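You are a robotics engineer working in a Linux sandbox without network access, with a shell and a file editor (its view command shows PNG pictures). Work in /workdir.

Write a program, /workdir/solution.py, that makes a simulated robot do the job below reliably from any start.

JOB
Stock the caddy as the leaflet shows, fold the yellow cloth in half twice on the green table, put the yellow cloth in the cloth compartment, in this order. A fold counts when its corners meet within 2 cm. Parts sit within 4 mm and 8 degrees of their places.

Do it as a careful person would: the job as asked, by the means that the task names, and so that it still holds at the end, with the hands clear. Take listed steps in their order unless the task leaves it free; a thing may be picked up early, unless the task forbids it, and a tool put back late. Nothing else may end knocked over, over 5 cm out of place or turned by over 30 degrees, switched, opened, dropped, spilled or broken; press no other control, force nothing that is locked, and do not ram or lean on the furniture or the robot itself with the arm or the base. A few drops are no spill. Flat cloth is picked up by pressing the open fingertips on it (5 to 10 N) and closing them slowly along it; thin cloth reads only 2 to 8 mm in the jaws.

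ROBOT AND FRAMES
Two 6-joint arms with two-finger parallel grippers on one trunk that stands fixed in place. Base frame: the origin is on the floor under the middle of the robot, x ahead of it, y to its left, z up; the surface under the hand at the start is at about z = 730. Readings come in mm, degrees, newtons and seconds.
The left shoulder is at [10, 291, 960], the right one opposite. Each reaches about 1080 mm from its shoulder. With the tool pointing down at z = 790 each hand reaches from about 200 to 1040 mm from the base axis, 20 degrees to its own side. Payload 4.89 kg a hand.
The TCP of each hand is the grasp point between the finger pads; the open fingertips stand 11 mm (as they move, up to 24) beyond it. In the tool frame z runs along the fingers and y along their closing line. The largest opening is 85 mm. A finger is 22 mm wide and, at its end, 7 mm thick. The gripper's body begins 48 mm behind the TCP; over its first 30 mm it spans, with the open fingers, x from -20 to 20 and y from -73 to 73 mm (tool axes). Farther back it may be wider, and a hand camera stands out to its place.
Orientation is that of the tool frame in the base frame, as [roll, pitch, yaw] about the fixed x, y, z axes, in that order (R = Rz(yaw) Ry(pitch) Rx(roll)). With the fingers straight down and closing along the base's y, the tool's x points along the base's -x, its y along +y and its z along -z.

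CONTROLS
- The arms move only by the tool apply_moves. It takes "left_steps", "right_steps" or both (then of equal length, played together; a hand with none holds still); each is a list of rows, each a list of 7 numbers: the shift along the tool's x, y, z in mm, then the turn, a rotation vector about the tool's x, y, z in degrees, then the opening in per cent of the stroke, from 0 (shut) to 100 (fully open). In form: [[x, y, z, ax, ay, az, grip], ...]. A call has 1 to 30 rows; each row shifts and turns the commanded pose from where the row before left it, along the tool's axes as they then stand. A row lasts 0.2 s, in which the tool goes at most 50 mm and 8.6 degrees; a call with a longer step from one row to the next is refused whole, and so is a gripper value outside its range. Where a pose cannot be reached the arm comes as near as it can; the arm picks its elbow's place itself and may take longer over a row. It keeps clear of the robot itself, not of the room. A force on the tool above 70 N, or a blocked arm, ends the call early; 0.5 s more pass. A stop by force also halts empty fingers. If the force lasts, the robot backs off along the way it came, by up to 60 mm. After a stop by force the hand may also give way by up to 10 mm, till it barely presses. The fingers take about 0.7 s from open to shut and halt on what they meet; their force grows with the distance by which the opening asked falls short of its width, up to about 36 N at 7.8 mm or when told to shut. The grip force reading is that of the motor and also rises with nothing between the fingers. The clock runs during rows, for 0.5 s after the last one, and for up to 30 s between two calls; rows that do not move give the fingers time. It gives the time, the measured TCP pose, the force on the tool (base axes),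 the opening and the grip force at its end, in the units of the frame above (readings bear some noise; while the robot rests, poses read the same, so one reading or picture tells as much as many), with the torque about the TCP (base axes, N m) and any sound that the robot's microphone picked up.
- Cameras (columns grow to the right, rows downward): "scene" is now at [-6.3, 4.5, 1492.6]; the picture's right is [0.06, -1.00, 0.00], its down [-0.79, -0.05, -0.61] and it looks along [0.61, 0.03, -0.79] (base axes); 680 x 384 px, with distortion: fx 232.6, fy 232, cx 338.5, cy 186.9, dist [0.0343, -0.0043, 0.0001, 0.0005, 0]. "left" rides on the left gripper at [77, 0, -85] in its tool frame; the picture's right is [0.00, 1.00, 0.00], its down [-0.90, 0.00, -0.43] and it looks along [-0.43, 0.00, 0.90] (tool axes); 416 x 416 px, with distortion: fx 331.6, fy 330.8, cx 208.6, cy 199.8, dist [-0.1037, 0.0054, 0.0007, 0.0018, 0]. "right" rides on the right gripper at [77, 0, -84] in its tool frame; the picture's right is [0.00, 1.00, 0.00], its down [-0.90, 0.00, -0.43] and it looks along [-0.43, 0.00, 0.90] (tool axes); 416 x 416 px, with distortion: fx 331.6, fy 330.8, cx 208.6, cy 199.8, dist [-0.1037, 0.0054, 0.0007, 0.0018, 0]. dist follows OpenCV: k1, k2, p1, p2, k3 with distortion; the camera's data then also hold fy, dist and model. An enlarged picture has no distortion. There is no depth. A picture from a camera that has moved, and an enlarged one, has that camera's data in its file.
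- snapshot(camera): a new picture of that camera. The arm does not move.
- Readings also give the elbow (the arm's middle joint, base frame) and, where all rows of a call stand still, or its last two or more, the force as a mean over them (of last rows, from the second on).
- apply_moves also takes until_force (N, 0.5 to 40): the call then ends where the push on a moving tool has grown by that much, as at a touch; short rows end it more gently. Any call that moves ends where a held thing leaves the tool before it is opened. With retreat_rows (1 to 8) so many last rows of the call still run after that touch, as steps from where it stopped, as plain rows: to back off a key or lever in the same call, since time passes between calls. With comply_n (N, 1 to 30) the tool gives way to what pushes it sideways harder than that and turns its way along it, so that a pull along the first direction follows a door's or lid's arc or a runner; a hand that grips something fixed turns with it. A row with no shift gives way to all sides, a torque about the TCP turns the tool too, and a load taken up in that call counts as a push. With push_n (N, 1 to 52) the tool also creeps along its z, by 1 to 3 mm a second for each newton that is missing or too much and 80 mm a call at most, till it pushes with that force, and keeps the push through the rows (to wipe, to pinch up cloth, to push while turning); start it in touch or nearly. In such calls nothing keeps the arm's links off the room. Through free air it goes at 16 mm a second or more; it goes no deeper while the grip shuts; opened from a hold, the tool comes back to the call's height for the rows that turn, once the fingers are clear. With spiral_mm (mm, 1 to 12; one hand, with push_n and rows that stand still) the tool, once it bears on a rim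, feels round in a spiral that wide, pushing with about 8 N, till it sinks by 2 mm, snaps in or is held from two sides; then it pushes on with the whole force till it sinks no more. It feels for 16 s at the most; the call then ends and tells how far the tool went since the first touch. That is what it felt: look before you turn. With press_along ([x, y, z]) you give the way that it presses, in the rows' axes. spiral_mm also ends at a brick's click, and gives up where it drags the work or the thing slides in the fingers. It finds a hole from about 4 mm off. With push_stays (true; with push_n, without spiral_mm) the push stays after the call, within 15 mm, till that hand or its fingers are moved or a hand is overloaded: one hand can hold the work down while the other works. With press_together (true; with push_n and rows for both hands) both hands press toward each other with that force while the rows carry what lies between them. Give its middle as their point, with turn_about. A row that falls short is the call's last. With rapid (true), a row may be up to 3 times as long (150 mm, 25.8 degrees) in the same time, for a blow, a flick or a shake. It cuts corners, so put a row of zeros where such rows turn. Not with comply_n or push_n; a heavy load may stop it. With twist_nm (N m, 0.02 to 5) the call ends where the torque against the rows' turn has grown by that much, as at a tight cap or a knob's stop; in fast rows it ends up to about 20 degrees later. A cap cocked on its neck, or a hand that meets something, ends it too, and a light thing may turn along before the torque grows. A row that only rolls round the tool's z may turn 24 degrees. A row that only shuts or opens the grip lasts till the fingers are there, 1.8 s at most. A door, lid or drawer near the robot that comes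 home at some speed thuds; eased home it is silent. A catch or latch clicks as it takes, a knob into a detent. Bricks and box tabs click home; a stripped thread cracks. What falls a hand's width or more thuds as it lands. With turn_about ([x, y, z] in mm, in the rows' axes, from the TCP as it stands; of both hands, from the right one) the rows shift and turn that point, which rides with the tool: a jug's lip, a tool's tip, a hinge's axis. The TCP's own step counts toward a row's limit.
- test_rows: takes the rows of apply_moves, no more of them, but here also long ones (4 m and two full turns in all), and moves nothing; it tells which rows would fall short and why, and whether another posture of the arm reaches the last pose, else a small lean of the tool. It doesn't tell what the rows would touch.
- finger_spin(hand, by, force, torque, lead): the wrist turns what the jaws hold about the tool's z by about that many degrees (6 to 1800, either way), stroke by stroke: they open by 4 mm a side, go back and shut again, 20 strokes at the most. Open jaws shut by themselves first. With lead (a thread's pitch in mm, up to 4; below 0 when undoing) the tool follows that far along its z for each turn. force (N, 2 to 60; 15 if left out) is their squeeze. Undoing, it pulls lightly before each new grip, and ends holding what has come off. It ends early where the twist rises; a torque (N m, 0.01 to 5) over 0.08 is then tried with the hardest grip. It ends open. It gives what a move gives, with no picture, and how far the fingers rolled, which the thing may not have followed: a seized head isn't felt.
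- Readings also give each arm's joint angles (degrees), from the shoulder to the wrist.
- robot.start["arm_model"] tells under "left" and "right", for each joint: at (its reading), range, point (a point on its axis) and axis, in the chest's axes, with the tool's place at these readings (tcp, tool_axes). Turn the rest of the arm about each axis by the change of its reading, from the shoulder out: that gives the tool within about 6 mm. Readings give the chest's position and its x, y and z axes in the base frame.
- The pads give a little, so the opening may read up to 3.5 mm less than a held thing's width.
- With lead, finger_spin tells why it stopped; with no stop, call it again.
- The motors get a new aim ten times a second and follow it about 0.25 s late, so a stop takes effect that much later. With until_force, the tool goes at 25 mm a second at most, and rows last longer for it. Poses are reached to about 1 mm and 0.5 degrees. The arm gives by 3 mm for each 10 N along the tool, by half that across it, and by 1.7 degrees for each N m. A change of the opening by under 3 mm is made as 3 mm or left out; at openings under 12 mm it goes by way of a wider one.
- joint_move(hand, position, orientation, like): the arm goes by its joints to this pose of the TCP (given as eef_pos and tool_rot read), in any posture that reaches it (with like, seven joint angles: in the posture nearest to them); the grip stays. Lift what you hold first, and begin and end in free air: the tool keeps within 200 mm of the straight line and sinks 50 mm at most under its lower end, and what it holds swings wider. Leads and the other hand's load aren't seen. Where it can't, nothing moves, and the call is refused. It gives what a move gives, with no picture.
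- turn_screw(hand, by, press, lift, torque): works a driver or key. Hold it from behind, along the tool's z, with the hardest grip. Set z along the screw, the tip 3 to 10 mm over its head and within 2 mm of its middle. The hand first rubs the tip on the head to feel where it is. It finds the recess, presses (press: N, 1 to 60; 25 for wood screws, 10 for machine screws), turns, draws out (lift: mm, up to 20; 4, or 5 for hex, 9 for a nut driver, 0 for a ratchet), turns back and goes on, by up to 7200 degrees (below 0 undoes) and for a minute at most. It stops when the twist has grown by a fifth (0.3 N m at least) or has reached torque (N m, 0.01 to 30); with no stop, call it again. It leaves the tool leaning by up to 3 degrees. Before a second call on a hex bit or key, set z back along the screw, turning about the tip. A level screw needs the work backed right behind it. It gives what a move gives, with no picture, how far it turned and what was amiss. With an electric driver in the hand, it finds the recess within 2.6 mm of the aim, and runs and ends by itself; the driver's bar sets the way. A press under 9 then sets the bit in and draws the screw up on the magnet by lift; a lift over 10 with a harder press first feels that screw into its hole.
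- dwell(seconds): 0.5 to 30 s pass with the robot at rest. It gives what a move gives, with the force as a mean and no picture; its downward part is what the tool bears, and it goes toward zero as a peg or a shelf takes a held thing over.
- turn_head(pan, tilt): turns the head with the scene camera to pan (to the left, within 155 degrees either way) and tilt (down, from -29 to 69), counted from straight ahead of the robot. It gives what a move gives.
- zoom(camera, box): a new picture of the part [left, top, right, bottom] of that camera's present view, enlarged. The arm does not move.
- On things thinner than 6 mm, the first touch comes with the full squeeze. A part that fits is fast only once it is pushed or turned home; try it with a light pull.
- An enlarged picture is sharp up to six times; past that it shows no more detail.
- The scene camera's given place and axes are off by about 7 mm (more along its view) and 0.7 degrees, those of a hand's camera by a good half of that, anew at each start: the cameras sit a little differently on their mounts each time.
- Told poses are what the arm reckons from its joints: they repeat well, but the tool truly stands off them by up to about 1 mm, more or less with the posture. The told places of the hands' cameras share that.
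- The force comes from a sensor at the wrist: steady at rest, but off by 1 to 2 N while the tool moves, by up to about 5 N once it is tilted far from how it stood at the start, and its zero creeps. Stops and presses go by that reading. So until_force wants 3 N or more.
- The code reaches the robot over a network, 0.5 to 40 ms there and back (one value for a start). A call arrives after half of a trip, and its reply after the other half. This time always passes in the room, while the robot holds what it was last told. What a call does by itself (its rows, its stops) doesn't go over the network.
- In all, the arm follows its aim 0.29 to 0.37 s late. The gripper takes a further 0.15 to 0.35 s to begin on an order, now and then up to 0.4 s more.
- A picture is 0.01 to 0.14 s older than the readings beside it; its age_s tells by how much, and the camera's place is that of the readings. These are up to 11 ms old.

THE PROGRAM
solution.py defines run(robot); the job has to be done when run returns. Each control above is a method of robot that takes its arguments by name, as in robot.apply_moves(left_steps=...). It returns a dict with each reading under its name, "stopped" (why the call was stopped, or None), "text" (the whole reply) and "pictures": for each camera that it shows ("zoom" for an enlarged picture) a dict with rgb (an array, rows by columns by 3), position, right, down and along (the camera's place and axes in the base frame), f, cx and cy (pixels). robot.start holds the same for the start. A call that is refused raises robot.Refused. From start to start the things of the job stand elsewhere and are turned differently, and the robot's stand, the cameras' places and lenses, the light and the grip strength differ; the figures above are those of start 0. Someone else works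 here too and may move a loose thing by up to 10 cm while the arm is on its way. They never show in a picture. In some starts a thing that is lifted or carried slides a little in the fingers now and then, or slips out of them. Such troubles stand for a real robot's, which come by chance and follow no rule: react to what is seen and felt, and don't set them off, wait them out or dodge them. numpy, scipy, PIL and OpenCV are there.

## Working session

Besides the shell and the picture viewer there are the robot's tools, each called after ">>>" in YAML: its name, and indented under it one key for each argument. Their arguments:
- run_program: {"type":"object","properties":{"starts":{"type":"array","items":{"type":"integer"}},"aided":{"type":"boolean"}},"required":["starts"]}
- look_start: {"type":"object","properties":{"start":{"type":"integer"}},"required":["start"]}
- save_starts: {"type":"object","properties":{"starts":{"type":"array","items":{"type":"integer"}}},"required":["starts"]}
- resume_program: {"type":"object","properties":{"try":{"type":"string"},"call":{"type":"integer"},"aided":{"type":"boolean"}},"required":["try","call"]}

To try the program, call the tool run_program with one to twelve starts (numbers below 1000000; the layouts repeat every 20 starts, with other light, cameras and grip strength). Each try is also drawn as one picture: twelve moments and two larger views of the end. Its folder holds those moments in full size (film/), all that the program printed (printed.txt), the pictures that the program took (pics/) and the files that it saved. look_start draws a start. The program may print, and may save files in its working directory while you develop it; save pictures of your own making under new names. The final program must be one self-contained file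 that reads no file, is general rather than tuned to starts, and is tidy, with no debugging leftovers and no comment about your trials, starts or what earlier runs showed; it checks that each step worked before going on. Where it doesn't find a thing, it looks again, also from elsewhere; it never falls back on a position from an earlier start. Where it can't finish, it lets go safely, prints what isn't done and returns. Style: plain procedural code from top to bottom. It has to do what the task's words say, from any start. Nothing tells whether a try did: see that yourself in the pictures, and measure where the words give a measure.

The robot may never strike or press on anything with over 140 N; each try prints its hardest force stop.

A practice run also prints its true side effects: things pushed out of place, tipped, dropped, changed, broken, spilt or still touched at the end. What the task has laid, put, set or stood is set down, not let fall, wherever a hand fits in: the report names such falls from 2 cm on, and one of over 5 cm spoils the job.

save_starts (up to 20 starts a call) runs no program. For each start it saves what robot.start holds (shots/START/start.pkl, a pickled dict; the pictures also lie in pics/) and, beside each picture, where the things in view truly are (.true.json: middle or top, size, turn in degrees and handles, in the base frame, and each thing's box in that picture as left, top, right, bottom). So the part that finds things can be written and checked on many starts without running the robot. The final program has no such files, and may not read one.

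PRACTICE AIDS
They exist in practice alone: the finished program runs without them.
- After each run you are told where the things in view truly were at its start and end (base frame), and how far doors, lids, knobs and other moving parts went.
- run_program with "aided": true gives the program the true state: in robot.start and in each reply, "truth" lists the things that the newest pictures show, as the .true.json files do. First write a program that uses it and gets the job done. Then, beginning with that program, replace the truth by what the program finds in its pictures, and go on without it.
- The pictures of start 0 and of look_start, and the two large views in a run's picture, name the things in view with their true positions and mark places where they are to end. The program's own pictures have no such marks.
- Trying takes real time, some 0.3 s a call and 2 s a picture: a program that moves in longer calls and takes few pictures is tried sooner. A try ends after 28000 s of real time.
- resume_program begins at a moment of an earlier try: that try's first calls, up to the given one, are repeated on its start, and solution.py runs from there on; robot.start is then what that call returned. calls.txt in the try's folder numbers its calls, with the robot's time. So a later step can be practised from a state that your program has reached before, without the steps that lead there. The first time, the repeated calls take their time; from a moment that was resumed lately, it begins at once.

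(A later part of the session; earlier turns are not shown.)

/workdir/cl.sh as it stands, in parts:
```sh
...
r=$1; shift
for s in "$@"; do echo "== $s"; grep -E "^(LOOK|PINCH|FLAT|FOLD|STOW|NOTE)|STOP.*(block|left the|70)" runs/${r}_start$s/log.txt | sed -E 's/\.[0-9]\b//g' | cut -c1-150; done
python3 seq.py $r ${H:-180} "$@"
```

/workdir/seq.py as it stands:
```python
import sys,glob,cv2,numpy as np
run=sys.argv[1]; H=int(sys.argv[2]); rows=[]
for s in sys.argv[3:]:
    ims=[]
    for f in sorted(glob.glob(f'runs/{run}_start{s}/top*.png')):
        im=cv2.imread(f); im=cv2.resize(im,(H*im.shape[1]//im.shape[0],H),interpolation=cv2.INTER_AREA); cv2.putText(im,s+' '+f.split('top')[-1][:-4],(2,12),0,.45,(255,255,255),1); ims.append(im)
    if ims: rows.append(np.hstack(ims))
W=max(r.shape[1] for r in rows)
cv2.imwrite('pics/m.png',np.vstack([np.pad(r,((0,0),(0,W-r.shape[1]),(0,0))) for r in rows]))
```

>>> run_program:
  starts: [0,1,2,3,4,5,7,9,11,13,17,18]
  aided: true

```text
start 0: the program ran to its end; ended at 397 s after 147 calls; force stops 0; side effects: none; picture: runs/025_start0/film.png
truly, at the start (base frame, mm): contact spray can middle [747.0, -401.0, 778.0], turned 171.0 degrees; screen cleaner middle [442.0, -277.0, 775.0], turned 162.0 degrees; dusting brush middle [653.0, -380.0, 768.0], turned -91.0 degrees; solder dispenser middle [745.0, -260.0, 761.0], turned 87.0 degrees; heat paste middle [655.0, -486.0, 749.0], turned -60.0 degrees; orange tape roll middle [615.0, -293.0, 739.0], turned 176.0 degrees; fuse pack middle [599.0, -402.0, 745.0], turned 14.0 degrees; yellow cloth middle [707.0, 153.0, 746.0], its own corners [[601.0, 190.0, 735.0], [647.0, 145.0, 733.0], [738.0, 56.0, 731.0], [735.0, 212.0, 755.0]], 32% lying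 open; green table top [748.0, 28.0, 730.0], turned -90.0 degrees; cloth compartment top [669.0, -140.0, 736.0], turned -90.0 degrees; grey caddy middle [603.0, -140.0, 744.0], turned -90.0 degrees; folded blue t-shirt middle [638.0, -752.0, 759.0], turned -89.0 degrees
truly, at the end (base frame, mm): contact spray can middle [747.0, -401.0, 778.0], turned 171.0 degrees; screen cleaner middle [442.0, -277.0, 775.0], turned 162.0 degrees; dusting brush middle [653.0, -380.0, 768.0], turned -91.0 degrees; solder dispenser middle [745.0, -260.0, 761.0], turned 87.0 degrees; heat paste middle [655.0, -486.0, 749.0], turned -60.0 degrees; orange tape roll middle [615.0, -293.0, 739.0], turned 176.0 degrees; fuse pack middle [599.0, -402.0, 745.0], turned 14.0 degrees; yellow cloth middle [643.0, -94.0, 753.0], its own corners [[692.0, -149.0, 737.0], [705.0, -152.0, 737.0], [698.0, -107.0, 739.0], [697.0, -119.0, 737.0]], 22% lying open; green table top [748.0, 28.0, 730.0], turned -90.0 degrees; cloth compartment top [669.0, -140.0, 736.0], turned -90.0 degrees; red drive module middle [458.0, 670.0, 741.0], turned -90.0 degrees; folded blue t-shirt middle [638.0, -752.0, 759.0], turned -89.0 degrees; green drive module middle [503.0, 670.0, 741.0], turned -90.0 degrees; blue drive module middle [548.0, 670.0, 741.0], turned -90.0 degrees; folded blue t-shirt middle [634.0, -762.0, 739.0], turned -91.0 degrees; grey caddy middle [603.0, -140.0, 744.0], turned -90.0 degrees

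start 1: the program crashed; ended at 830 s after 325 calls; force stops 0; side effects: none; picture: runs/025_start1/film.png
truly, at the start (base frame, mm): contact spray can middle [537.0, -349.0, 778.0], turned 21.0 degrees; screen cleaner middle [703.0, -366.0, 775.0], turned -22.0 degrees; dusting brush middle [649.0, -239.0, 768.0], turned 165.0 degrees; solder dispenser middle [774.0, -432.0, 761.0], turned 26.0 degrees; heat paste middle [706.0, -239.0, 749.0], turned 78.0 degrees; orange tape roll middle [632.0, -403.0, 739.0], turned -75.0 degrees; fuse pack middle [786.0, -234.0, 745.0], turned -59.0 degrees; yellow cloth middle [697.0, 168.0, 752.0], its own corners [[603.0, 175.0, 740.0], [665.0, 158.0, 730.0], [784.0, 118.0, 731.0], [667.0, 207.0, 732.0]], 20% lying open; green table top [798.0, 77.0, 730.0], turned -90.0 degrees; cloth compartment top [719.0, -90.0, 736.0], turned -90.0 degrees; grey caddy middle [653.0, -90.0, 744.0], turned -90.0 degrees
truly, at the end (base frame, mm): contact spray can middle [537.0, -349.0, 778.0], turned 21.0 degrees; screen cleaner middle [703.0, -366.0, 775.0], turned -22.0 degrees; dusting brush middle [649.0, -239.0, 768.0], turned 165.0 degrees; solder dispenser middle [774.0, -432.0, 761.0], turned 26.0 degrees; heat paste middle [706.0, -239.0, 749.0], turned 78.0 degrees; orange tape roll middle [632.0, -403.0, 739.0], turned -75.0 degrees; fuse pack middle [786.0, -234.0, 745.0], turned -59.0 degrees; yellow cloth middle [728.0, 219.0, 736.0], its own corners [[827.0, 69.0, 731.0], [779.0, 307.0, 732.0], [653.0, 242.0, 744.0], [604.0, 145.0, 760.0]], 59% lying open; green table top [798.0, 77.0, 730.0], turned -90.0 degrees; cloth compartment top [719.0, -90.0, 736.0], turned -90.0 degrees; grey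 caddy middle [653.0, -90.0, 744.0], turned -90.0 degrees; leaflet middle [1015.0, -113.0, 863.0], turned -84.0 degrees
Traceback (most recent call last):
  File "solution.py", line 1541, in run
    cloth=spread(look_at_cloth()); log('FLAT',S['reply']['time'],_gaps(),flaws(cloth))
  File "solution.py", line 1390, in spread
    raise RuntimeError("the yellow cloth didn't come to lie flat")
RuntimeError: the yellow cloth didn't come to lie flat

start 2: the program ran to its end; ended at 584 s after 220 calls; force stops 0; side effects: none; picture: runs/025_start2/film.png
truly, at the start (base frame, mm): contact spray can middle [638.0, -415.0, 778.0], turned 61.0 degrees; screen cleaner middle [759.0, -301.0, 775.0], turned -152.0 degrees; dusting brush middle [483.0, -220.0, 768.0], turned 94.0 degrees; solder dispenser middle [503.0, -321.0, 761.0], turned 51.0 degrees; heat paste middle [651.0, -254.0, 749.0], turned -109.0 degrees; orange tape roll middle [572.0, -276.0, 739.0], turned -106.0 degrees; fuse pack middle [518.0, -370.0, 745.0], turned 99.0 degrees; yellow cloth middle [614.0, 165.0, 753.0], its own corners [[528.0, 190.0, 737.0], [576.0, 127.0, 731.0], [685.0, 92.0, 731.0], [590.0, 226.0, 731.0]], 20% lying open; green table top [748.0, 77.0, 730.0], turned -90.0 degrees; cloth compartment top [669.0, -90.0, 736.0], turned -90.0 degrees; grey caddy middle [603.0, -90.0, 744.0], turned -90.0 degrees
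truly, at the end (base frame, mm): contact spray can middle [638.0, -415.0, 778.0], turned 61.0 degrees; screen cleaner middle [759.0, -301.0, 775.0], turned -152.0 degrees; dusting brush middle [483.0, -220.0, 768.0], turned 94.0 degrees; solder dispenser middle [503.0, -321.0, 761.0], turned 51.0 degrees; heat paste middle [651.0, -254.0, 749.0], turned -109.0 degrees; orange tape roll middle [572.0, -276.0, 739.0], turned -106.0 degrees; fuse pack middle [518.0, -370.0, 745.0], turned 99.0 degrees; yellow cloth middle [657.0, -84.0, 758.0], its own corners [[703.0, -75.0, 737.0], [697.0, -95.0, 737.0], [680.0, -110.0, 737.0], [677.0, -138.0, 737.0]], 18% lying open; green table top [748.0, 77.0, 730.0], turned -90.0 degrees; cloth compartment top [669.0, -90.0, 736.0], turned -90.0 degrees; folded blue t-shirt middle [638.0, -702.0, 759.0], turned -89.0 degrees; folded blue t-shirt middle [634.0, -712.0, 739.0], turned -91.0 degrees; red drive module middle [458.0, 720.0, 741.0], turned -90.0 degrees; green drive module middle [503.0, 720.0, 741.0], turned -90.0 degrees; blue drive module middle [548.0, 720.0, 741.0], turned -90.0 degrees; grey caddy middle [603.0, -90.0, 744.0], turned -90.0 degrees

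start 3: the program crashed; ended at 836 s after 336 calls; force stops 0; side effects: none; picture: runs/025_start3/film.png
truly, at the start (base frame, mm): contact spray can middle [926.0, -363.0, 778.0], turned 41.0 degrees; screen cleaner middle [646.0, -278.0, 775.0], turned -167.0 degrees; dusting brush middle [552.0, -340.0, 768.0], turned 93.0 degrees; solder dispenser middle [641.0, -413.0, 761.0], turned 41.0 degrees; heat paste middle [857.0, -160.0, 749.0], turned 9.0 degrees; orange tape roll middle [805.0, -426.0, 739.0], turned 127.0 degrees; fuse pack middle [724.0, -302.0, 745.0], turned -2.0 degrees; yellow cloth middle [696.0, 179.0, 746.0], its own corners [[607.0, 249.0, 735.0], [641.0, 184.0, 731.0], [723.0, 81.0, 731.0], [770.0, 237.0, 736.0]], 29% lying open; green table top [798.0, 77.0, 730.0], turned -90.0 degrees; cloth compartment top [719.0, -90.0, 736.0], turned -90.0 degrees; grey caddy middle [653.0, -90.0, 744.0], turned -90.0 degrees
truly, at the end (base frame, mm): contact spray can middle [926.0, -363.0, 778.0], turned 41.0 degrees; screen cleaner middle [646.0, -278.0, 775.0], turned -167.0 degrees; dusting brush middle [552.0, -340.0, 768.0], turned 93.0 degrees; solder dispenser middle [641.0, -413.0, 761.0], turned 41.0 degrees; heat paste middle [857.0, -160.0, 749.0], turned 9.0 degrees; orange tape roll middle [805.0, -426.0, 739.0], turned 127.0 degrees; fuse pack middle [724.0, -302.0, 745.0], turned -2.0 degrees; yellow cloth middle [615.0, 207.0, 739.0], its own corners [[521.0, 94.0, 746.0], [508.0, 301.0, 731.0], [691.0, 321.0, 731.0], [676.0, 107.0, 731.0]], 57% lying open; green table top [798.0, 77.0, 730.0], turned -90.0 degrees; cloth compartment top [719.0, -90.0, 736.0], turned -90.0 degrees; grey caddy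 middle [653.0, -90.0, 744.0], turned -90.0 degrees; leaflet middle [1006.0, -110.0, 863.0], turned -90.0 degrees
Traceback (most recent call last):
  File "solution.py", line 1541, in run
    cloth=spread(look_at_cloth()); log('FLAT',S['reply']['time'],_gaps(),flaws(cloth))
  File "solution.py", line 1390, in spread
    raise RuntimeError("the yellow cloth didn't come to lie flat")
RuntimeError: the yellow cloth didn't come to lie flat

start 4: the program crashed; ended at 561 s after 229 calls; force stops 0; side effects: none; picture: runs/025_start4/film.png
truly, at the start (base frame, mm): contact spray can middle [622.0, -284.0, 778.0], turned 38.0 degrees; screen cleaner middle [518.0, -470.0, 775.0], turned 66.0 degrees; dusting brush middle [764.0, -387.0, 768.0], turned 63.0 degrees; solder dispenser middle [619.0, -477.0, 761.0], turned -106.0 degrees; heat paste middle [634.0, -412.0, 749.0], turned -118.0 degrees; orange tape roll middle [701.0, -469.0, 739.0], turned 102.0 degrees; fuse pack middle [860.0, -151.0, 745.0], turned -73.0 degrees; yellow cloth middle [724.0, 212.0, 750.0], its own corners [[631.0, 226.0, 732.0], [696.0, 205.0, 731.0], [835.0, 177.0, 731.0], [705.0, 236.0, 737.0]], 22% lying open; green table top [798.0, 28.0, 730.0], turned -90.0 degrees; cloth compartment top [719.0, -140.0, 736.0], turned -90.0 degrees; grey caddy middle [653.0, -140.0, 744.0], turned -90.0 degrees
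truly, at the end (base frame, mm): contact spray can middle [622.0, -284.0, 778.0], turned 38.0 degrees; screen cleaner middle [518.0, -470.0, 775.0], turned 66.0 degrees; dusting brush middle [764.0, -387.0, 768.0], turned 63.0 degrees; solder dispenser middle [619.0, -477.0, 761.0], turned -106.0 degrees; heat paste middle [634.0, -412.0, 749.0], turned -118.0 degrees; orange tape roll middle [701.0, -469.0, 739.0], turned 102.0 degrees; fuse pack middle [860.0, -151.0, 745.0], turned -73.0 degrees; yellow cloth middle [680.0, 114.0, 733.0], its own corners [[815.0, 242.0, 741.0], [550.0, 238.0, 731.0], [537.0, 34.0, 731.0], [784.0, -19.0, 733.0]], 83% lying open; green table top [798.0, 28.0, 730.0], turned -90.0 degrees; cloth compartment top [719.0, -140.0, 736.0], turned -90.0 degrees; grey caddy middle [653.0, -140.0, 744.0], turned -90.0 degrees
Traceback (most recent call last):
  File "solution.py", line 1541, in run
    cloth=spread(look_at_cloth()); log('FLAT',S['reply']['time'],_gaps(),flaws(cloth))
  File "solution.py", line 1390, in spread
    raise RuntimeError("the yellow cloth didn't come to lie flat")
RuntimeError: the yellow cloth didn't come to lie flat

start 5: the program ran to its end; ended at 266 s after 103 calls; force stops 0; side effects: none; picture: runs/025_start5/film.png
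truly, at the start (base frame, mm): contact spray can middle [603.0, -238.0, 778.0], turned -55.0 degrees; screen cleaner middle [935.0, -224.0, 775.0], turned 111.0 degrees; dusting brush middle [939.0, -348.0, 768.0], turned -150.0 degrees; solder dispenser middle [886.0, -276.0, 761.0], turned -124.0 degrees; heat paste middle [729.0, -316.0, 749.0], turned -25.0 degrees; orange tape roll middle [640.0, -322.0, 739.0], turned 114.0 degrees; fuse pack middle [712.0, -202.0, 745.0], turned -67.0 degrees; yellow cloth middle [738.0, 242.0, 749.0], its own corners [[654.0, 287.0, 731.0], [688.0, 223.0, 730.0], [808.0, 166.0, 731.0], [713.0, 296.0, 733.0]], 22% lying open; green table top [848.0, 127.0, 730.0], turned -90.0 degrees; cloth compartment top [769.0, -40.0, 736.0], turned -90.0 degrees; grey caddy middle [703.0, -40.0, 744.0], turned -90.0 degrees
truly, at the end (base frame, mm): contact spray can middle [603.0, -238.0, 778.0], turned -55.0 degrees; screen cleaner middle [935.0, -224.0, 775.0], turned 111.0 degrees; dusting brush middle [939.0, -348.0, 768.0], turned -150.0 degrees; solder dispenser middle [886.0, -276.0, 761.0], turned -124.0 degrees; heat paste middle [729.0, -316.0, 749.0], turned -25.0 degrees; orange tape roll middle [640.0, -322.0, 739.0], turned 114.0 degrees; fuse pack middle [712.0, -202.0, 745.0], turned -67.0 degrees; yellow cloth middle [754.0, -30.0, 750.0], its own corners [[814.0, -51.0, 737.0], [806.0, -86.0, 738.0], [817.0, -86.0, 738.0], [809.0, -35.0, 736.0]], 21% lying open; green table top [848.0, 127.0, 730.0], turned -90.0 degrees; cloth compartment top [769.0, -40.0, 736.0], turned -90.0 degrees; folded blue t-shirt middle [738.0, -652.0, 759.0], turned -89.0 degrees; folded blue t-shirt middle [734.0, -662.0, 739.0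], turned -91.0 degrees; grey caddy middle [703.0, -40.0, 744.0], turned -90.0 degrees; red drive module middle [558.0, 770.0, 741.0], turned -90.0 degrees

start 7: the program crashed; ended at 749 s after 295 calls; force stops 0; side effects: none; picture: runs/025_start7/film.png
truly, at the start (base frame, mm): contact spray can middle [567.0, -401.0, 778.0], turned -62.0 degrees; screen cleaner middle [529.0, -324.0, 775.0], turned 109.0 degrees; dusting brush middle [681.0, -279.0, 768.0], turned 154.0 degrees; solder dispenser middle [510.0, -444.0, 761.0], turned 134.0 degrees; heat paste middle [743.0, -307.0, 749.0], turned 160.0 degrees; orange tape roll middle [792.0, -434.0, 739.0], turned -178.0 degrees; fuse pack middle [460.0, -281.0, 745.0], turned -52.0 degrees; yellow cloth middle [634.0, 149.0, 748.0], its own corners [[541.0, 184.0, 736.0], [581.0, 135.0, 731.0], [693.0, 65.0, 731.0], [655.0, 209.0, 741.0]], 24% lying open; green table top [748.0, 27.0, 730.0], turned -90.0 degrees; cloth compartment top [669.0, -140.0, 736.0], turned -90.0 degrees; grey caddy middle [603.0, -140.0, 744.0], turned -90.0 degrees
truly, at the end (base frame, mm): contact spray can middle [567.0, -401.0, 778.0], turned -62.0 degrees; screen cleaner middle [529.0, -324.0, 775.0], turned 109.0 degrees; dusting brush middle [681.0, -279.0, 768.0], turned 154.0 degrees; solder dispenser middle [510.0, -444.0, 761.0], turned 134.0 degrees; heat paste middle [743.0, -307.0, 749.0], turned 160.0 degrees; orange tape roll middle [792.0, -434.0, 739.0], turned -178.0 degrees; fuse pack middle [460.0, -281.0, 745.0], turned -52.0 degrees; yellow cloth middle [639.0, 165.0, 736.0], its own corners [[748.0, 229.0, 731.0], [522.0, 217.0, 730.0], [504.0, 50.0, 731.0], [771.0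, 70.0, 731.0]], 62% lying open; green table top [748.0, 27.0, 730.0], turned -90.0 degrees; cloth compartment top [669.0, -140.0, 736.0], turned -90.0 degrees; grey caddy middle [603.0, -140.0, 744.0], turned -90.0 degrees; leaflet middle [966.0, -95.0, 863.0], turned -92.0 degrees
Traceback (most recent call last):
  File "solution.py", line 1541, in run
    cloth=spread(look_at_cloth()); log('FLAT',S['reply']['time'],_gaps(),flaws(cloth))
  File "solution.py", line 1390, in spread
    raise RuntimeError("the yellow cloth didn't come to lie flat")
RuntimeError: the yellow cloth didn't come to lie flat

start 9: the program ran to its end; ended at 335 s after 132 calls; force stops 0; side effects: none; picture: runs/025_start9/film.png
truly, at the start (base frame, mm): contact spray can middle [797.0, -332.0, 778.0], turned -121.0 degrees; screen cleaner middle [781.0, -270.0, 775.0], turned -118.0 degrees; dusting brush middle [603.0, -290.0, 768.0], turned 37.0 degrees; solder dispenser middle [1018.0, -346.0, 761.0], turned 37.0 degrees; heat paste middle [694.0, -457.0, 749.0], turned 79.0 degrees; orange tape roll middle [696.0, -308.0, 739.0], turned -6.0 degrees; fuse pack middle [890.0, -423.0, 745.0], turned -59.0 degrees; yellow cloth middle [863.0, 164.0, 748.0], its own corners [[783.0, 220.0, 731.0], [806.0, 180.0, 731.0], [900.0, 71.0, 731.0], [879.0, 215.0, 740.0]], 25% lying open; green table top [898.0, 28.0, 730.0], turned -90.0 degrees; cloth compartment top [819.0, -140.0, 736.0], turned -90.0 degrees; grey caddy middle [753.0, -140.0, 744.0], turned -90.0 degrees; folded blue t-shirt middle [788.0, -752.0, 759.0], turned -89.0 degrees
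truly, at the end (base frame, mm): contact spray can middle [797.0, -332.0, 778.0], turned -121.0 degrees; screen cleaner middle [781.0, -270.0, 775.0], turned -118.0 degrees; dusting brush middle [603.0, -290.0, 768.0], turned 37.0 degrees; solder dispenser middle [1018.0, -346.0, 761.0], turned 37.0 degrees; heat paste middle [694.0, -457.0, 749.0], turned 79.0 degrees; orange tape roll middle [696.0, -308.0, 739.0], turned -6.0 degrees; fuse pack middle [890.0, -423.0, 745.0], turned -59.0 degrees; yellow cloth middle [820.0, -165.0, 752.0], its own corners [[891.0, -195.0, 737.0], [891.0, -209.0, 747.0], [894.0, -222.0, 742.0], [868.0, -194.0, 738.0]], 22% lying open; green table top [898.0, 28.0, 730.0], turned -90.0 degrees; cloth compartment top [819.0, -140.0, 736.0], turned -90.0 degrees; red drive module middle [608.0, 670.0, 741.0], turned -90.0 degrees; folded blue t-shirt middle [788.0, -752.0, 759.0], turned -89.0 degrees; folded blue t-shirt middle [784.0, -762.0, 739.0], turned -91.0 degrees; green drive module middle [653.0, 670.0, 741.0], turned -90.0 degrees; grey caddy middle [753.0, -140.0, 744.0], turned -90.0 degrees

start 11: the program ran to its end; ended at 258 s after 99 calls; force stops 0; side effects: none; picture: runs/025_start11/film.png
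truly, at the start (base frame, mm): contact spray can middle [720.0, -187.0, 778.0], turned 178.0 degrees; screen cleaner middle [635.0, -388.0, 775.0], turned -154.0 degrees; dusting brush middle [791.0, -225.0, 768.0], turned 110.0 degrees; solder dispenser middle [547.0, -234.0, 761.0], turned 74.0 degrees; heat paste middle [492.0, -269.0, 749.0], turned -49.0 degrees; orange tape roll middle [490.0, -379.0, 739.0], turned 105.0 degrees; fuse pack middle [658.0, -212.0, 745.0], turned -158.0 degrees; yellow cloth middle [625.0, 322.0, 746.0], its own corners [[528.0, 359.0, 733.0], [579.0, 323.0, 731.0], [692.0, 241.0, 731.0], [642.0, 381.0, 734.0]], 24% lying open; green table top [698.0, 127.0, 730.0], turned -90.0 degrees; cloth compartment top [619.0, -40.0, 736.0], turned -90.0 degrees; grey caddy middle [553.0, -40.0, 744.0], turned -90.0 degrees; leaflet middle [843.0, 78.0, 863.0], turned -91.0 degrees
truly, at the end (base frame, mm): contact spray can middle [720.0, -187.0, 778.0], turned 178.0 degrees; screen cleaner middle [635.0, -388.0, 775.0], turned -154.0 degrees; dusting brush middle [791.0, -225.0, 768.0], turned 110.0 degrees; solder dispenser middle [547.0, -234.0, 761.0], turned 74.0 degrees; heat paste middle [492.0, -269.0, 749.0], turned -49.0 degrees; orange tape roll middle [490.0, -379.0, 739.0], turned 105.0 degrees; fuse pack middle [658.0, -212.0, 745.0], turned -158.0 degrees; yellow cloth middle [599.0, 5.0, 761.0], its own corners [[661.0, -40.0, 736.0], [635.0, 7.0, 736.0], [621.0, -5.0, 739.0], [645.0, -25.0, 736.0]], 18% lying open; green table top [698.0, 127.0, 730.0], turned -90.0 degrees; cloth compartment top [619.0, -40.0, 736.0], turned -90.0 degrees; folded blue t-shirt middle [588.0, -652.0, 759.0], turned -89.0 degrees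; folded blue t-shirt middle [584.0, -662.0, 739.0], turned -91.0 degrees; grey caddy middle [553.0, -40.0, 744.0], turned -90.0 degrees; red drive module middle [408.0, 770.0, 741.0], turned -90.0 degrees; green drive module middle [453.0, 770.0, 741.0], turned -90.0 degrees; blue drive module middle [498.0, 770.0, 741.0], turned -90.0 degrees

start 13: the program crashed; ended at 755 s after 299 calls; force stops 0; side effects: none; picture: runs/025_start13/film.png
truly, at the start (base frame, mm): contact spray can middle [788.0, -204.0, 778.0], turned -46.0 degrees; screen cleaner middle [734.0, -298.0, 775.0], turned 81.0 degrees; dusting brush middle [797.0, -120.0, 768.0], turned -13.0 degrees; solder dispenser middle [937.0, -167.0, 761.0], turned -3.0 degrees; heat paste middle [873.0, -221.0, 749.0], turned -175.0 degrees; orange tape roll middle [875.0, -129.0, 739.0], turned 7.0 degrees; fuse pack middle [593.0, -260.0, 745.0], turned -180.0 degrees; yellow cloth middle [821.0, 394.0, 751.0], its own corners [[732.0, 382.0, 735.0], [785.0, 374.0, 730.0], [914.0, 369.0, 731.0], [783.0, 452.0, 731.0]], 20% lying open; green table top [898.0, 177.0, 730.0], turned -90.0 degrees; cloth compartment top [819.0, 10.0, 736.0], turned -90.0 degrees; grey caddy middle [753.0, 10.0, 744.0], turned -90.0 degrees; folded blue t-shirt middle [788.0, -602.0, 759.0], turned -89.0 degrees; folded blue t-shirt middle [784.0, -612.0, 739.0], turned -91.0 degrees
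truly, at the end (base frame, mm): contact spray can middle [788.0, -204.0, 778.0], turned -46.0 degrees; screen cleaner middle [734.0, -298.0, 775.0], turned 81.0 degrees; dusting brush middle [797.0, -120.0, 768.0], turned -13.0 degrees; solder dispenser middle [937.0, -167.0, 761.0], turned -3.0 degrees; heat paste middle [873.0, -221.0, 749.0], turned -175.0 degrees; orange tape roll middle [875.0, -129.0, 739.0], turned 7.0 degrees; fuse pack middle [593.0, -260.0, 745.0], turned -180.0 degrees; yellow cloth middle [674.0, 302.0, 739.0], its own corners [[734.0, 171.0, 733.0], [765.0, 379.0, 731.0], [620.0, 421.0, 738.0], [614.0, 188.0, 732.0]], 56% lying open; green table top [898.0, 177.0, 730.0], turned -90.0 degrees; cloth compartment top [819.0, 10.0, 736.0], turned -90.0 degrees; grey caddy middle [753.0, 10.0, 744.0], turned -90.0 degrees
Traceback (most recent call last):
  File "solution.py", line 1541, in run
    cloth=spread(look_at_cloth()); log('FLAT',S['reply']['time'],_gaps(),flaws(cloth))
  File "solution.py", line 1390, in spread
    raise RuntimeError("the yellow cloth didn't come to lie flat")
RuntimeError: the yellow cloth didn't come to lie flat

start 17: the program crashed; ended at 767 s after 315 calls; force stops 0; side effects: none; picture: runs/025_start17/film.png
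truly, at the start (base frame, mm): contact spray can middle [803.0, -142.0, 778.0], turned 37.0 degrees; screen cleaner middle [788.0, -304.0, 775.0], turned 10.0 degrees; dusting brush middle [809.0, -204.0, 768.0], turned 106.0 degrees; solder dispenser middle [971.0, -89.0, 761.0], turned -59.0 degrees; heat paste middle [929.0, -225.0, 749.0], turned -16.0 degrees; orange tape roll middle [712.0, -179.0, 739.0], turned -96.0 degrees; fuse pack middle [627.0, -226.0, 745.0], turned 150.0 degrees; yellow cloth middle [784.0, 297.0, 750.0], its own corners [[689.0, 281.0, 739.0], [750.0, 279.0, 731.0], [889.0, 261.0, 731.0], [728.0, 325.0, 731.0]], 21% lying open; green table top [898.0, 177.0, 730.0], turned -90.0 degrees; cloth compartment top [819.0, 10.0, 736.0], turned -90.0 degrees; grey caddy middle [753.0, 10.0, 744.0], turned -90.0 degrees
truly, at the end (base frame, mm): contact spray can middle [803.0, -142.0, 778.0], turned 37.0 degrees; screen cleaner middle [788.0, -304.0, 775.0], turned 10.0 degrees; dusting brush middle [809.0, -204.0, 768.0], turned 106.0 degrees; solder dispenser middle [971.0, -89.0, 761.0], turned -59.0 degrees; heat paste middle [929.0, -225.0, 749.0], turned -16.0 degrees; orange tape roll middle [712.0, -179.0, 739.0], turned -96.0 degrees; fuse pack middle [627.0, -226.0, 745.0], turned 150.0 degrees; yellow cloth middle [687.0, 308.0, 740.0], its own corners [[597.0, 423.0, 731.0], [616.0, 182.0, 747.0], [759.0, 195.0, 735.0], [739.0, 401.0, 738.0]], 55% lying open; green table top [898.0, 177.0, 730.0], turned -90.0 degrees; cloth compartment top [819.0, 10.0, 736.0], turned -90.0 degrees; grey caddy middle [753.0, 10.0, 744.0], turned -90.0 degrees
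Traceback (most recent call last):
  File "solution.py", line 1541, in run
    cloth=spread(look_at_cloth()); log('FLAT',S['reply']['time'],_gaps(),flaws(cloth))
  File "solution.py", line 1390, in spread
    raise RuntimeError("the yellow cloth didn't come to lie flat")
RuntimeError: the yellow cloth didn't come to lie flat

start 18: the program ran to its end; ended at 329 s after 129 calls; force stops 0; side effects: none; picture: runs/025_start18/film.png
truly, at the start (base frame, mm): contact spray can middle [883.0, -371.0, 778.0], turned 141.0 degrees; screen cleaner middle [734.0, -395.0, 775.0], turned -149.0 degrees; dusting brush middle [727.0, -298.0, 768.0], turned 24.0 degrees; solder dispenser middle [629.0, -224.0, 761.0], turned -72.0 degrees; heat paste middle [761.0, -181.0, 749.0], turned 87.0 degrees; orange tape roll middle [865.0, -239.0, 739.0], turned -158.0 degrees; fuse pack middle [591.0, -286.0, 745.0], turned 172.0 degrees; yellow cloth middle [878.0, 298.0, 747.0], its own corners [[764.0, 292.0, 732.0], [825.0, 266.0, 731.0], [974.0, 271.0, 731.0], [870.0, 325.0, 765.0]], 28% lying open; green table top [898.0, 127.0, 730.0], turned -90.0 degrees; cloth compartment top [819.0, -40.0, 736.0], turned -90.0 degrees; grey caddy middle [753.0, -40.0, 744.0], turned -90.0 degrees
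truly, at the end (base frame, mm): contact spray can middle [883.0, -371.0, 778.0], turned 141.0 degrees; screen cleaner middle [734.0, -395.0, 775.0], turned -149.0 degrees; dusting brush middle [727.0, -298.0, 768.0], turned 24.0 degrees; solder dispenser middle [629.0, -224.0, 761.0], turned -72.0 degrees; heat paste middle [761.0, -181.0, 749.0], turned 87.0 degrees; orange tape roll middle [865.0, -239.0, 739.0], turned -158.0 degrees; fuse pack middle [591.0, -286.0, 745.0], turned 172.0 degrees; yellow cloth middle [817.0, -109.0, 760.0], its own corners [[877.0, -106.0, 740.0], [873.0, -120.0, 737.0], [885.0, -119.0, 756.0], [874.0, -94.0, 737.0]], 18% lying open; green table top [898.0, 127.0, 730.0], turned -90.0 degrees; cloth compartment top [819.0, -40.0, 736.0], turned -90.0 degrees; folded blue t-shirt middle [788.0, -652.0, 759.0], turned -89.0 degrees; folded blue t-shirt middle [784.0, -662.0, 739.0], turned -91.0 degrees; grey caddy middle [753.0, -40.0, 744.0], turned -90.0 degrees
```

```bash
cd /workdir; for s in 0 2 5 9 11 18; do echo == $s; grep -E "^(LOOK|FLAT|FOLD|STOW)" runs/025_start$s/log.txt | sed -E 's/([0-9]{2,})\.[0-9]\b/\1/g' | cut -c1-150; done; python3 seq.py 025 150 0 5 9 11 18
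```

```text
== 0
LOOK 1 run t 50 open 0.32 sides [63 171 141 190] flaws [9.9 12 9.3 8.3] gaps (64 127 158 137 192 113)
LOOK 2 spread t 74 open 0.34 sides [18 350 118 292] flaws [11 9.8 5.7 7.5] gaps (244 137 208 161 363 83)
LOOK 3 spread t 99 open 0.63 sides [260 258 96 299] flaws [0.55 2.7 6.6 7.6] gaps (260 262 173 228 375 116)
LOOK 4 spread t 118 open 0.61 sides [260 248 97 300] flaws [0.47 1.8 7.4 6.6] gaps (262 245 155 229 361 118)
LOOK 5 spread t 136 open 0.61 sides [261 234 103 303] flaws [0.41 2.1 7.1 6.6] gaps (264 231 149 230 361 115)
LOOK 6 spread t 162 open 0.84 sides [261 228 257 265] flaws [0.79 2.0 5.2 1.41] gaps (259 225 245 269 358 344)
LOOK 7 spread t 181 open 0.90 sides [264 242 265 265] flaws [0.53 2.0 3.1 1.19] gaps (264 243 260 268 381 350)
LOOK 8 spread t 198 open 0.91 sides [265 246 269 261] flaws [0.67 2.1 2.7 1.16] gaps (268 245 264 264 383 352)
LOOK 9 spread t 214 open 0.96 sides [272 259 271 265] flaws [0.50 1.5 1.7 1.00] gaps (273 260 268 266 383 371)
LOOK 10 spread t 232 open 0.98 sides [270 262 273 272] flaws [0.32 1.44 0.86 0.64] gaps (273 263 270 274 384 379)
LOOK 11 spread t 247 open 0.98 sides [273 266 275 269] flaws [0.14 1.12 0.96 0.68] gaps (275 267 269 273 383 383)
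LOOK 12 spread t 278 open 0.97 sides [268 269 264 265] flaws [0.57 0.96 0.44 1.26] gaps (271 269 265 268 381 377)
LOOK 13 spread t 298 open 0.99 sides [265 268 274 271] flaws [0.53 1.08 0.36 0.66] gaps (269 268 272 276 381 385)
LOOK 14 spread t 312 open 0.99 sides [269 268 271 273] flaws [0.27 0.94 0.40 0.54] gaps (273 267 270 275 381 386)
FLAT 312 (273 267 270 275 381 386) [0.27 0.94 0.40 0.54]
LOOK 15 run t 347 open 0.50 sides [119 277 134 272] flaws [6.0 6.5 4.8 5.0] gaps (12 268 12 276 277 266)
FOLD1 347 (12 268 12 276 277 266)
LOOK 16 run t 372 open 0.28 sides [104 158 133 149] flaws [11 9.9 8.5 9.1] gaps (34 12 10 32 42 9)
FOLD2 372 (34 12 10 32 42 9)
LOOK 17 run t 392 open 0.22 sides [120 113 134 148] flaws [10 10 10 9.0] gaps (13 46 12 30 42 34)
STOW 392 (13 46 12 30 42 34) [[22 -8.9 1.00] [35 -11 1.00] [28 33 3.0] [27 21 1.00]]
== 2
LOOK 1 run t 50 open 0.19 sides [85 162 122 105] flaws [16 10 10 11] gaps (79 114 164 72 185 100)
LOOK 2 spread t 75 open 0.34 sides [31 328 93 276] flaws [8.6 8.4 6.1 7.6] gaps (150 186 201 159 332 93)
LOOK 3 spread t 90 open 0.33 sides [15 320 92 280] flaws [11 11 6.0 7.8] gaps (146 169 191 158 312 96)
LOOK 4 spread t 116 open 0.42 sides [12 342 14 344] flaws [10 10 10 11] gaps (132 200 185 195 322 77)
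LOOK 5 spread t 143 open 0.47 sides [204 164 167 258] flaws [6.6 11 7.1 5.6] gaps (129 195 175 145 309 24)
LOOK 6 spread t 158 open 0.48 sides [204 162 172 259] flaws [6.5 11 7.5 4.4] gaps (127 198 176 144 308 24)
LOOK 7 spread t 187 open 0.52 sides [208 202 167 256] flaws [6.2 5.3 5.8 4.9] gaps (93 226 166 157 303 118)
LOOK 8 spread t 215 open 0.84 sides [271 198 264 249] flaws [2.5 3.6 4.0 1.44] gaps (265 252 247 159 373 264)
LOOK 9 spread t 237 open 0.89 sides [254 269 259 240] flaws [2.1 0.82 0.79 2.5] gaps (264 228 255 271 354 365)
LOOK 10 spread t 259 open 0.95 sides [259 267 270 255] flaws [1.7 0.52 0.31 0.76] gaps (275 248 263 268 364 381)
LOOK 11 spread t 275 open 0.96 sides [266 264 266 261] flaws [1.43 0.39 0.77 0.84] gaps (272 261 270 266 378 379)
LOOK 12 spread t 293 open 0.96 sides [264 271 270 255] flaws [1.33 0.27 0.44 0.69] gaps (275 257 267 271 380 377)
LOOK 13 spread t 308 open 0.96 sides [266 267 267 260] flaws [1.29 0.31 0.65 0.84] gaps (273 260 271 268 381 377)
LOOK 14 spread t 321 open 0.97 sides [268 272 269 257] flaws [1.08 0.16 0.31 0.94] gaps (276 258 272 273 378 385)
LOOK 15 spread t 350 open 0.94 sides [266 262 260 261] flaws [0.59 1.03 1.07 0.92] gaps (264 263 269 265 371 380)
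LOOK 16 spread t 367 open 0.95 sides [256 268 269 256] flaws [1.26 1.31 0.86 0.74] gaps (272 257 261 271 377 374)
LOOK 17 spread t 369 open 0.95 sides [256 268 269 256] flaws [1.24 1.30 0.88 0.75] gaps (272 257 261 271 377 374)
LOOK 18 spread t 383 open 0.97 sides [268 265 265 265] flaws [0.81 0.98 1.19 0.51] gaps (269 268 271 269 383 378)
LOOK 19 spread t 399 open 0.98 sides [268 268 269 268] flaws [0.81 0.76 0.83 0.17] gaps (274 271 270 271 383 385)
LOOK 20 spread t 401 open 0.98 sides [267 268 269 267] flaws [0.98 0.80 1.02 0.22] gaps (274 271 270 271 383 385)
LOOK 21 spread t 418 open 0.97 sides [264 258 271 263] flaws [1.27 1.26 1.06 0.28] gaps (275 266 267 274 386 379)
LOOK 22 spread t 420 open 0.97 sides [264 271 270 263] flaws [1.29 0.87 0.52 0.32] gaps (275 266 267 274 386 379)
LOOK 23 spread t 451 open 0.97 sides [268 270 263 260] flaws [1.15 0.66 0.69 0.77] gaps (268 262 271 274 382 378)
LOOK 24 spread t 465 open 0.96 sides [270 270 253 268] flaws [0.93 0.40 1.24 0.91] gaps (258 271 271 272 386 372)
LOOK 25 spread t 483 open 0.97 sides [265 271 270 263] flaws [1.13 0.76 0.34 0.24] gaps (273 267 267 274 388 377)
LOOK 26 spread t 497 open 0.98 sides [271 272 266 267] flaws [0.84 0.36 0.74 0.36] gaps (271 269 273 274 385 384)
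FLAT 497 (271 269 273 274 385 384) [0.84 0.36 0.74 0.36]
LOOK 27 run t 532 open 0.50 sides [133 274 133 270] flaws [4.7 5.1 5.1 4.9] gaps (2 272 2 275 274 273)
FOLD1 532 (2 272 2 275 274 273)
LOOK 28 run t 560 open 0.25 sides [120 137 132 138] flaws [10 11 9.4 9.4] gaps (10 13 11 10 15 15)
FOLD2 560 (10 13 11 10 15 15)
LOOK 29 run t 579 open 0.17 sides [115 82 127 102] flaws [10 13 12 11] gaps (21 23 28 68 42 47)
STOW 579 (21 23 28 68 42 47) [[34 16 1.00] [28 -3.4 1.00] [11 -18 1.00] [8.3 -46 1.00]]
== 5
LOOK 1 run t 50 open 0.21 sides [51 154 124 169] flaws [12 11 10 8.8] gaps (72 133 161 60 196 77)
LOOK 2 spread t 74 open 0.39 sides [43 364 81 299] flaws [11 10 7.2 8.6] gaps (167 212 260 147 368 133)
LOOK 3 spread t 100 open 0.59 sides [236 312 91 267] flaws [2.9 3.8 6.4 6.4] gaps (271 227 232 149 368 138)
LOOK 4 spread t 121 open 0.57 sides [230 310 94 261] flaws [2.6 3.9 7.7 7.1] gaps (262 223 230 147 366 133)
LOOK 5 spread t 147 open 0.85 sides [239 260 266 258] flaws [2.0 2.0 1.30 1.6] gaps (259 242 264 268 371 358)
LOOK 6 spread t 161 open 0.93 sides [266 266 260 260] flaws [0.88 0.69 1.29 1.17] gaps (261 269 269 263 392 359)
LOOK 7 spread t 179 open 0.97 sides [269 270 269 270] flaws [0.44 0.32 0.82 0.36] gaps (270 271 273 272 391 376)
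FLAT 179 (270 271 273 272 391 376) [0.44 0.32 0.82 0.36]
LOOK 8 run t 210 open 0.50 sides [136 278 130 271] flaws [4.8 4.7 4.9 4.9] gaps (274 8 272 10 281 265)
FOLD1 210 (274 8 272 10 281 265)
LOOK 9 run t 241 open 0.24 sides [128 135 131 121] flaws [10 10 9.5 10] gaps (16 9 14 7 17 13)
FOLD2 241 (16 9 14 7 17 13)
LOOK 10 run t 261 open 0.21 sides [128 97 128 116] flaws [9.9 11 11 10] gaps (36 11 52 17 35 51)
STOW 261 (36 11 52 17 35 51) [[44 -11 1.00] [36 -46 2.0] [47 -46 2.0] [39 4.8 0.00]]
== 9
LOOK 1 run t 48 open 0.23 sides [114 156 153 87] flaws [15 9.1 8.7 11] gaps (46 144 146 97 189 81)
LOOK 2 spread t 74 open 0.41 sides [19 357 91 314] flaws [10 9.7 6.2 8.6] gaps (147 216 231 133 362 16)
LOOK 3 spread t 102 open 0.64 sides [260 263 103 223] flaws [3.0 2.2 6.0 12] gaps (258 258 181 116 291 196)
LOOK 4 spread t 133 open 0.66 sides [253 218 191 171] flaws [5.0 4.0 5.7 9.6] gaps (160 243 204 159 217 302)
LOOK 5 spread t 159 open 0.85 sides [254 217 262 243] flaws [2.3 2.4 2.2 2.1] gaps (225 255 205 255 303 361)
LOOK 6 spread t 176 open 0.84 sides [257 230 248 233] flaws [2.2 2.3 2.2 3.1] gaps (219 258 218 249 309 358)
LOOK 7 spread t 191 open 0.90 sides [264 239 265 251] flaws [1.12 2.1 1.17 1.48] gaps (245 263 241 264 354 363)
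LOOK 8 spread t 206 open 0.90 sides [256 263 255 257] flaws [1.27 0.92 0.77 2.0] gaps (260 251 264 264 372 363)
LOOK 9 spread t 221 open 0.94 sides [265 262 264 268] flaws [0.30 1.00 0.60 0.75] gaps (270 270 260 269 380 376)
LOOK 10 spread t 238 open 0.95 sides [260 270 271 258] flaws [0.72 0.59 0.07 1.6] gaps (263 249 273 274 364 384)
LOOK 11 spread t 254 open 0.95 sides [261 266 270 268] flaws [0.32 0.97 0.41 0.70] gaps (271 267 267 273 382 380)
FLAT 254 (271 267 267 273 382 380) [0.32 0.97 0.41 0.70]
LOOK 12 run t 284 open 0.50 sides [125 273 136 269] flaws [6.5 6.0 5.3 4.8] gaps (275 7 276 10 281 270)
FOLD1 284 (275 7 276 10 281 270)
LOOK 13 run t 310 open 0.25 sides [142 134 127 124] flaws [10 9.4 9.5 9.8] gaps (23 5 6 18 21 8)
FOLD2 310 (23 5 6 18 21 8)
LOOK 14 run t 330 open 0.20 sides [129 131 97 128] flaws [10 11 11 10] gaps (17 14 38 23 28 29)
STOW 330 (17 14 38 23 28 29) [[72 -54 1.00] [72 -68 11] [75 -81 6.0] [49 -53 2.0]]
== 11
LOOK 1 run t 49 open 0.22 sides [104 163 147 107] flaws [15 9.4 10 11] gaps (62 140 149 116 202 86)
LOOK 2 spread t 75 open 0.46 sides [138 323 121 167] flaws [11 7.5 5.1 14] gaps (169 220 225 196 331 34)
LOOK 3 spread t 100 open 0.52 sides [237 278 68 265] flaws [2.1 3.9 9.2 7.2] gaps (161 222 271 238 334 99)
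LOOK 4 spread t 116 open 0.53 sides [241 272 72 260] flaws [1.9 3.1 9.2 7.5] gaps (161 222 264 248 330 103)
LOOK 5 spread t 142 open 0.88 sides [253 265 256 256] flaws [4.0 1.07 1.43 1.41] gaps (268 262 251 257 380 353)
LOOK 6 spread t 155 open 0.95 sides [265 264 258 267] flaws [0.60 0.56 1.29 0.97] gaps (266 263 267 269 384 370)
LOOK 7 spread t 171 open 0.97 sides [267 269 266 267] flaws [0.51 0.29 0.81 0.84] gaps (272 271 268 270 384 381)
FLAT 171 (272 271 268 270 384 381) [0.51 0.29 0.81 0.84]
LOOK 8 run t 207 open 0.50 sides [132 270 132 271] flaws [4.8 5.3 5.4 4.8] gaps (272 2 272 2 274 270)
FOLD1 207 (272 2 272 2 274 270)
LOOK 9 run t 234 open 0.23 sides [129 117 131 125] flaws [9.9 10 10 10] gaps (17 18 26 14 27 9)
FOLD2 234 (17 18 26 14 27 9)
LOOK 10 run t 253 open 0.17 sides [124 110 86 114] flaws [11 11 12 12] gaps (54 19 31 22 53 34)
STOW 253 (54 19 31 22 53 34) [[42 0.60 0.00] [16 47 0.00] [2.4 35 3.0] [26 15 0.00]]
== 18
LOOK 1 run t 51 open 0.27 sides [197 46 155 150] flaws [8.2 11 13 8.3] gaps (66 149 122 116 211 82)
LOOK 2 spread t 76 open 0.39 sides [3.6 370 7.2 370] flaws [13 13 11 11] gaps (256 150 244 188 377 94)
LOOK 3 spread t 96 open 0.40 sides [13 369 3.6 371] flaws [10 10 11 11] gaps (252 159 253 177 380 96)
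LOOK 4 spread t 123 open 0.41 sides [1.41 375 1.00 376] flaws [13 13 12 12] gaps (216 256 250 231 385 15)
LOOK 5 spread t 149 open 0.61 sides [175 250 217 248] flaws [5.0 7.9 3.9 2.7] gaps (257 167 246 229 363 268)
LOOK 6 spread t 166 open 0.60 sides [174 241 227 241] flaws [4.6 8.2 3.4 3.6] gaps (248 167 248 231 359 266)
LOOK 7 spread t 193 open 0.82 sides [241 270 239 253] flaws [2.7 1.28 1.31 4.5] gaps (254 244 274 241 357 360)
LOOK 8 spread t 211 open 0.88 sides [251 267 262 254] flaws [2.0 0.97 0.60 2.1] gaps (255 256 270 267 380 361)
LOOK 9 spread t 225 open 0.96 sides [267 269 266 267] flaws [0.31 0.34 0.54 1.20] gaps (273 272 272 267 383 384)
LOOK 10 spread t 244 open 0.98 sides [268 272 271 268] flaws [0.29 0.30 0.13 0.89] gaps (272 272 276 273 384 389)
FLAT 244 (272 272 276 273 384 389) [0.29 0.30 0.13 0.89]
LOOK 11 run t 274 open 0.50 sides [130 274 134 272] flaws [4.8 4.9 4.8 4.8] gaps (274 4 278 4 278 274)
FOLD1 274 (274 4 278 4 278 274)
LOOK 12 run t 303 open 0.25 sides [142 126 134 125] flaws [10 9.8 9.9 9.7] gaps (25 5 9 14 22 11)
FOLD2 303 (25 5 9 14 22 11)
LOOK 13 run t 324 open 0.16 sides [99 86 133 96] flaws [12 14 11 10] gaps (15 22 33 13 22 26)
STOW 324 (15 22 33 13 22 26) [[57 -64 4.0] [53 -78 1.00] [65 -77 20] [54 -52 1.00]]
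```

View /workdir/pics/m.png

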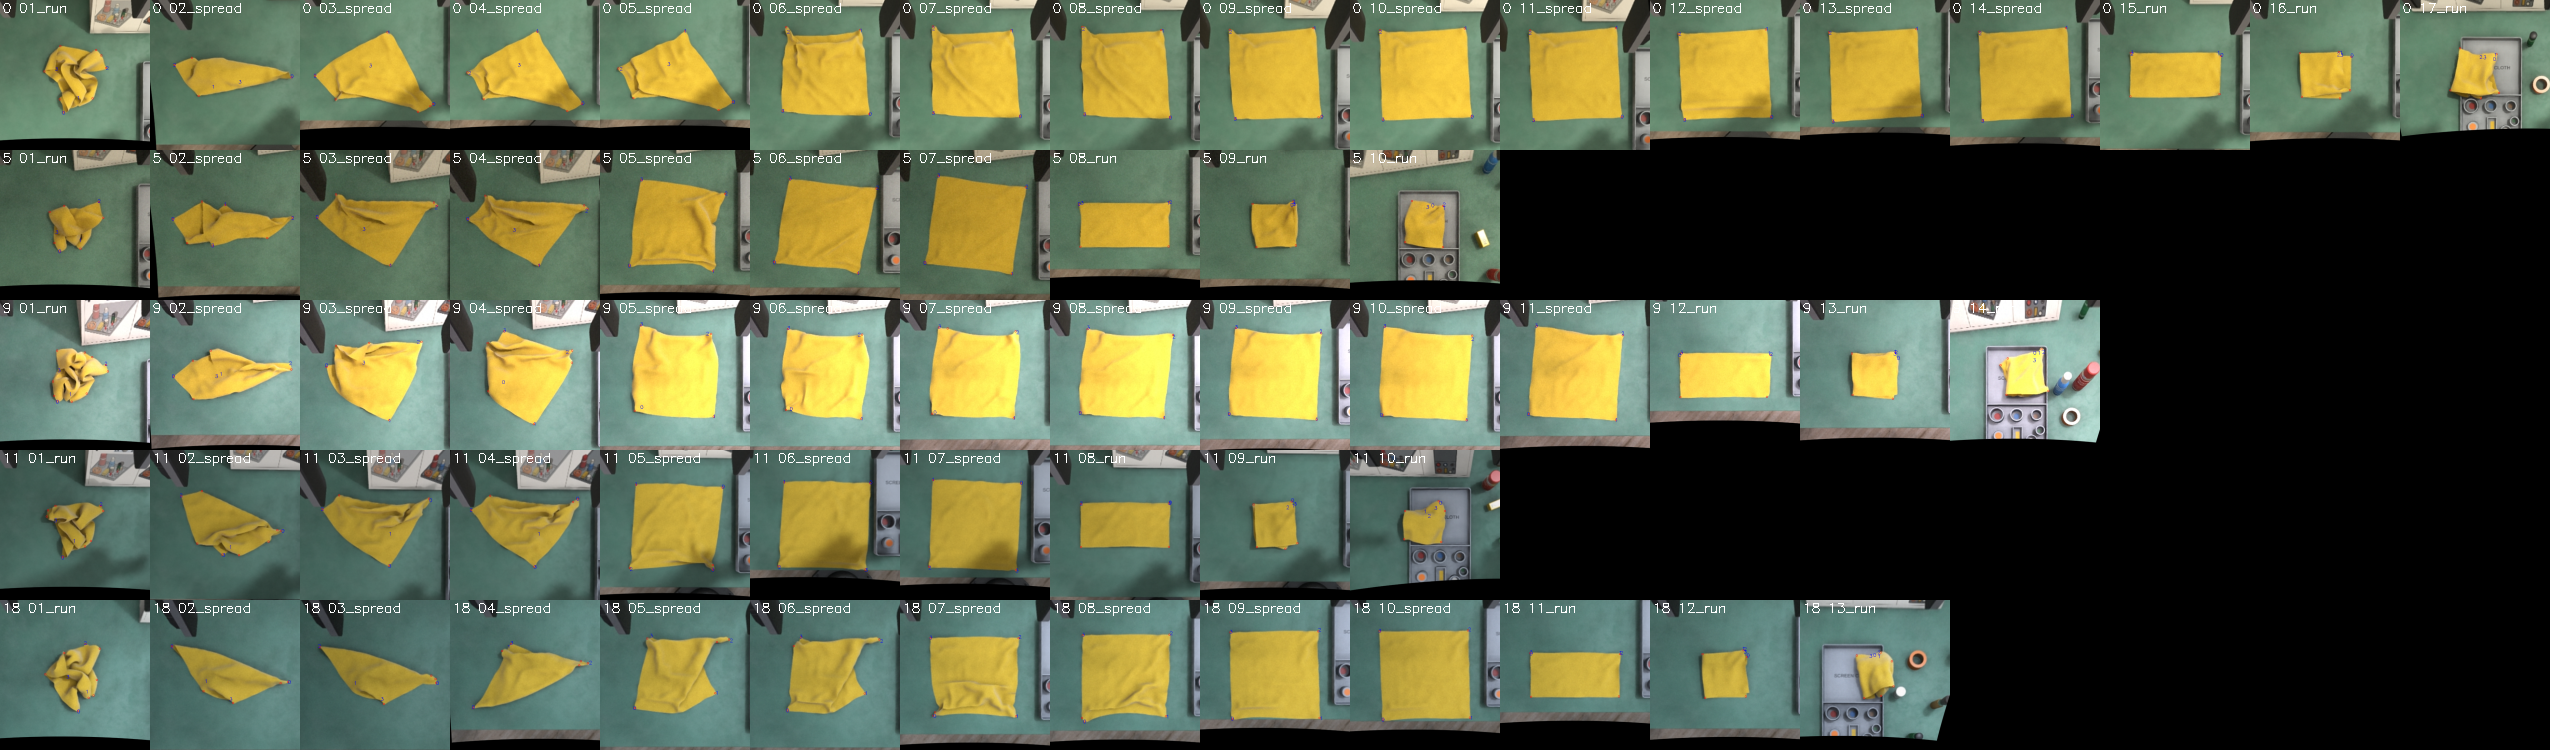

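```bash
cd /workdir && cat > seq2.py <<'EOF'
import sys,glob,cv2,numpy as np
run=sys.argv[1]; H=int(sys.argv[2]); C=int(sys.argv[3]); rows=[]
for s in sys.argv[4:]:
    ims=[]
    for f in sorted(glob.glob(f'runs/{run}_start{s}/top*.png')):
        im=cv2.imread(f); im=cv2.resize(im,(H,H),interpolation=cv2.INTER_AREA); cv2.putText(im,s+' '+f.split('top')[-1][:2],(2,12),0,.45,(255,255,255),1); ims.append(im)
    for i in range(0,len(ims),C): rows.append(np.hstack(ims[i:i+C]))
W=max(r.shape[1] for r in rows)
cv2.imwrite('pics/m.png',np.vstack([np.pad(r,((0,0),(0,W-r.shape[1]),(0,0))) for r in rows]))
EOF
python3 seq2.py 025 125 16 1 3 4 7 13 17; for s in 1 3 4 7 13 17; do echo == $s; grep -E "^PINCH" runs/025_start$s/log.txt | awk '{printf "%s:%s ", substr($2,1,2), substr($3,1,1)}'; echo; done
```

```text
== 1
dr:T st:T st:T st:T st:T st:T st:T st:T st:T st:T st:T st:T st:T st:T st:T st:T st:T dr:T st:T st:T st:T st:T st:T st:T st:T st:T st:T st:T st:T st:T 
== 3
dr:T st:T st:T st:T st:T st:T st:T st:T st:T st:T st:T st:T st:T st:T st:T st:T st:T st:T st:T st:T st:T st:T st:T st:T st:T st:T st:T st:T st:T st:T 
== 4
dr:T st:F dr:T st:F dr:T st:T st:T st:F st:T st:T st:F st:F st:T st:F 
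== 7
dr:T st:T dr:T st:T st:F st:T st:T st:F st:F st:T st:T st:T st:F st:T st:F st:T st:T st:T st:T st:T st:T st:T st:T st:T st:F st:T st:T st:F st:T st:T 
== 13
dr:T st:F dr:T st:F dr:T st:T dr:T st:T dr:T st:T st:F st:F st:F st:T st:T st:T st:T st:T st:T st:T st:T st:T st:T st:T dr:T st:T st:T st:T st:T st:T 
== 17
dr:T st:T st:F st:F st:T st:T st:F st:F st:T st:T st:T st:F st:T st:T st:T st:T st:T st:T st:T st:T st:T st:T st:T st:T st:T st:T st:T st:T st:T st:T 
```

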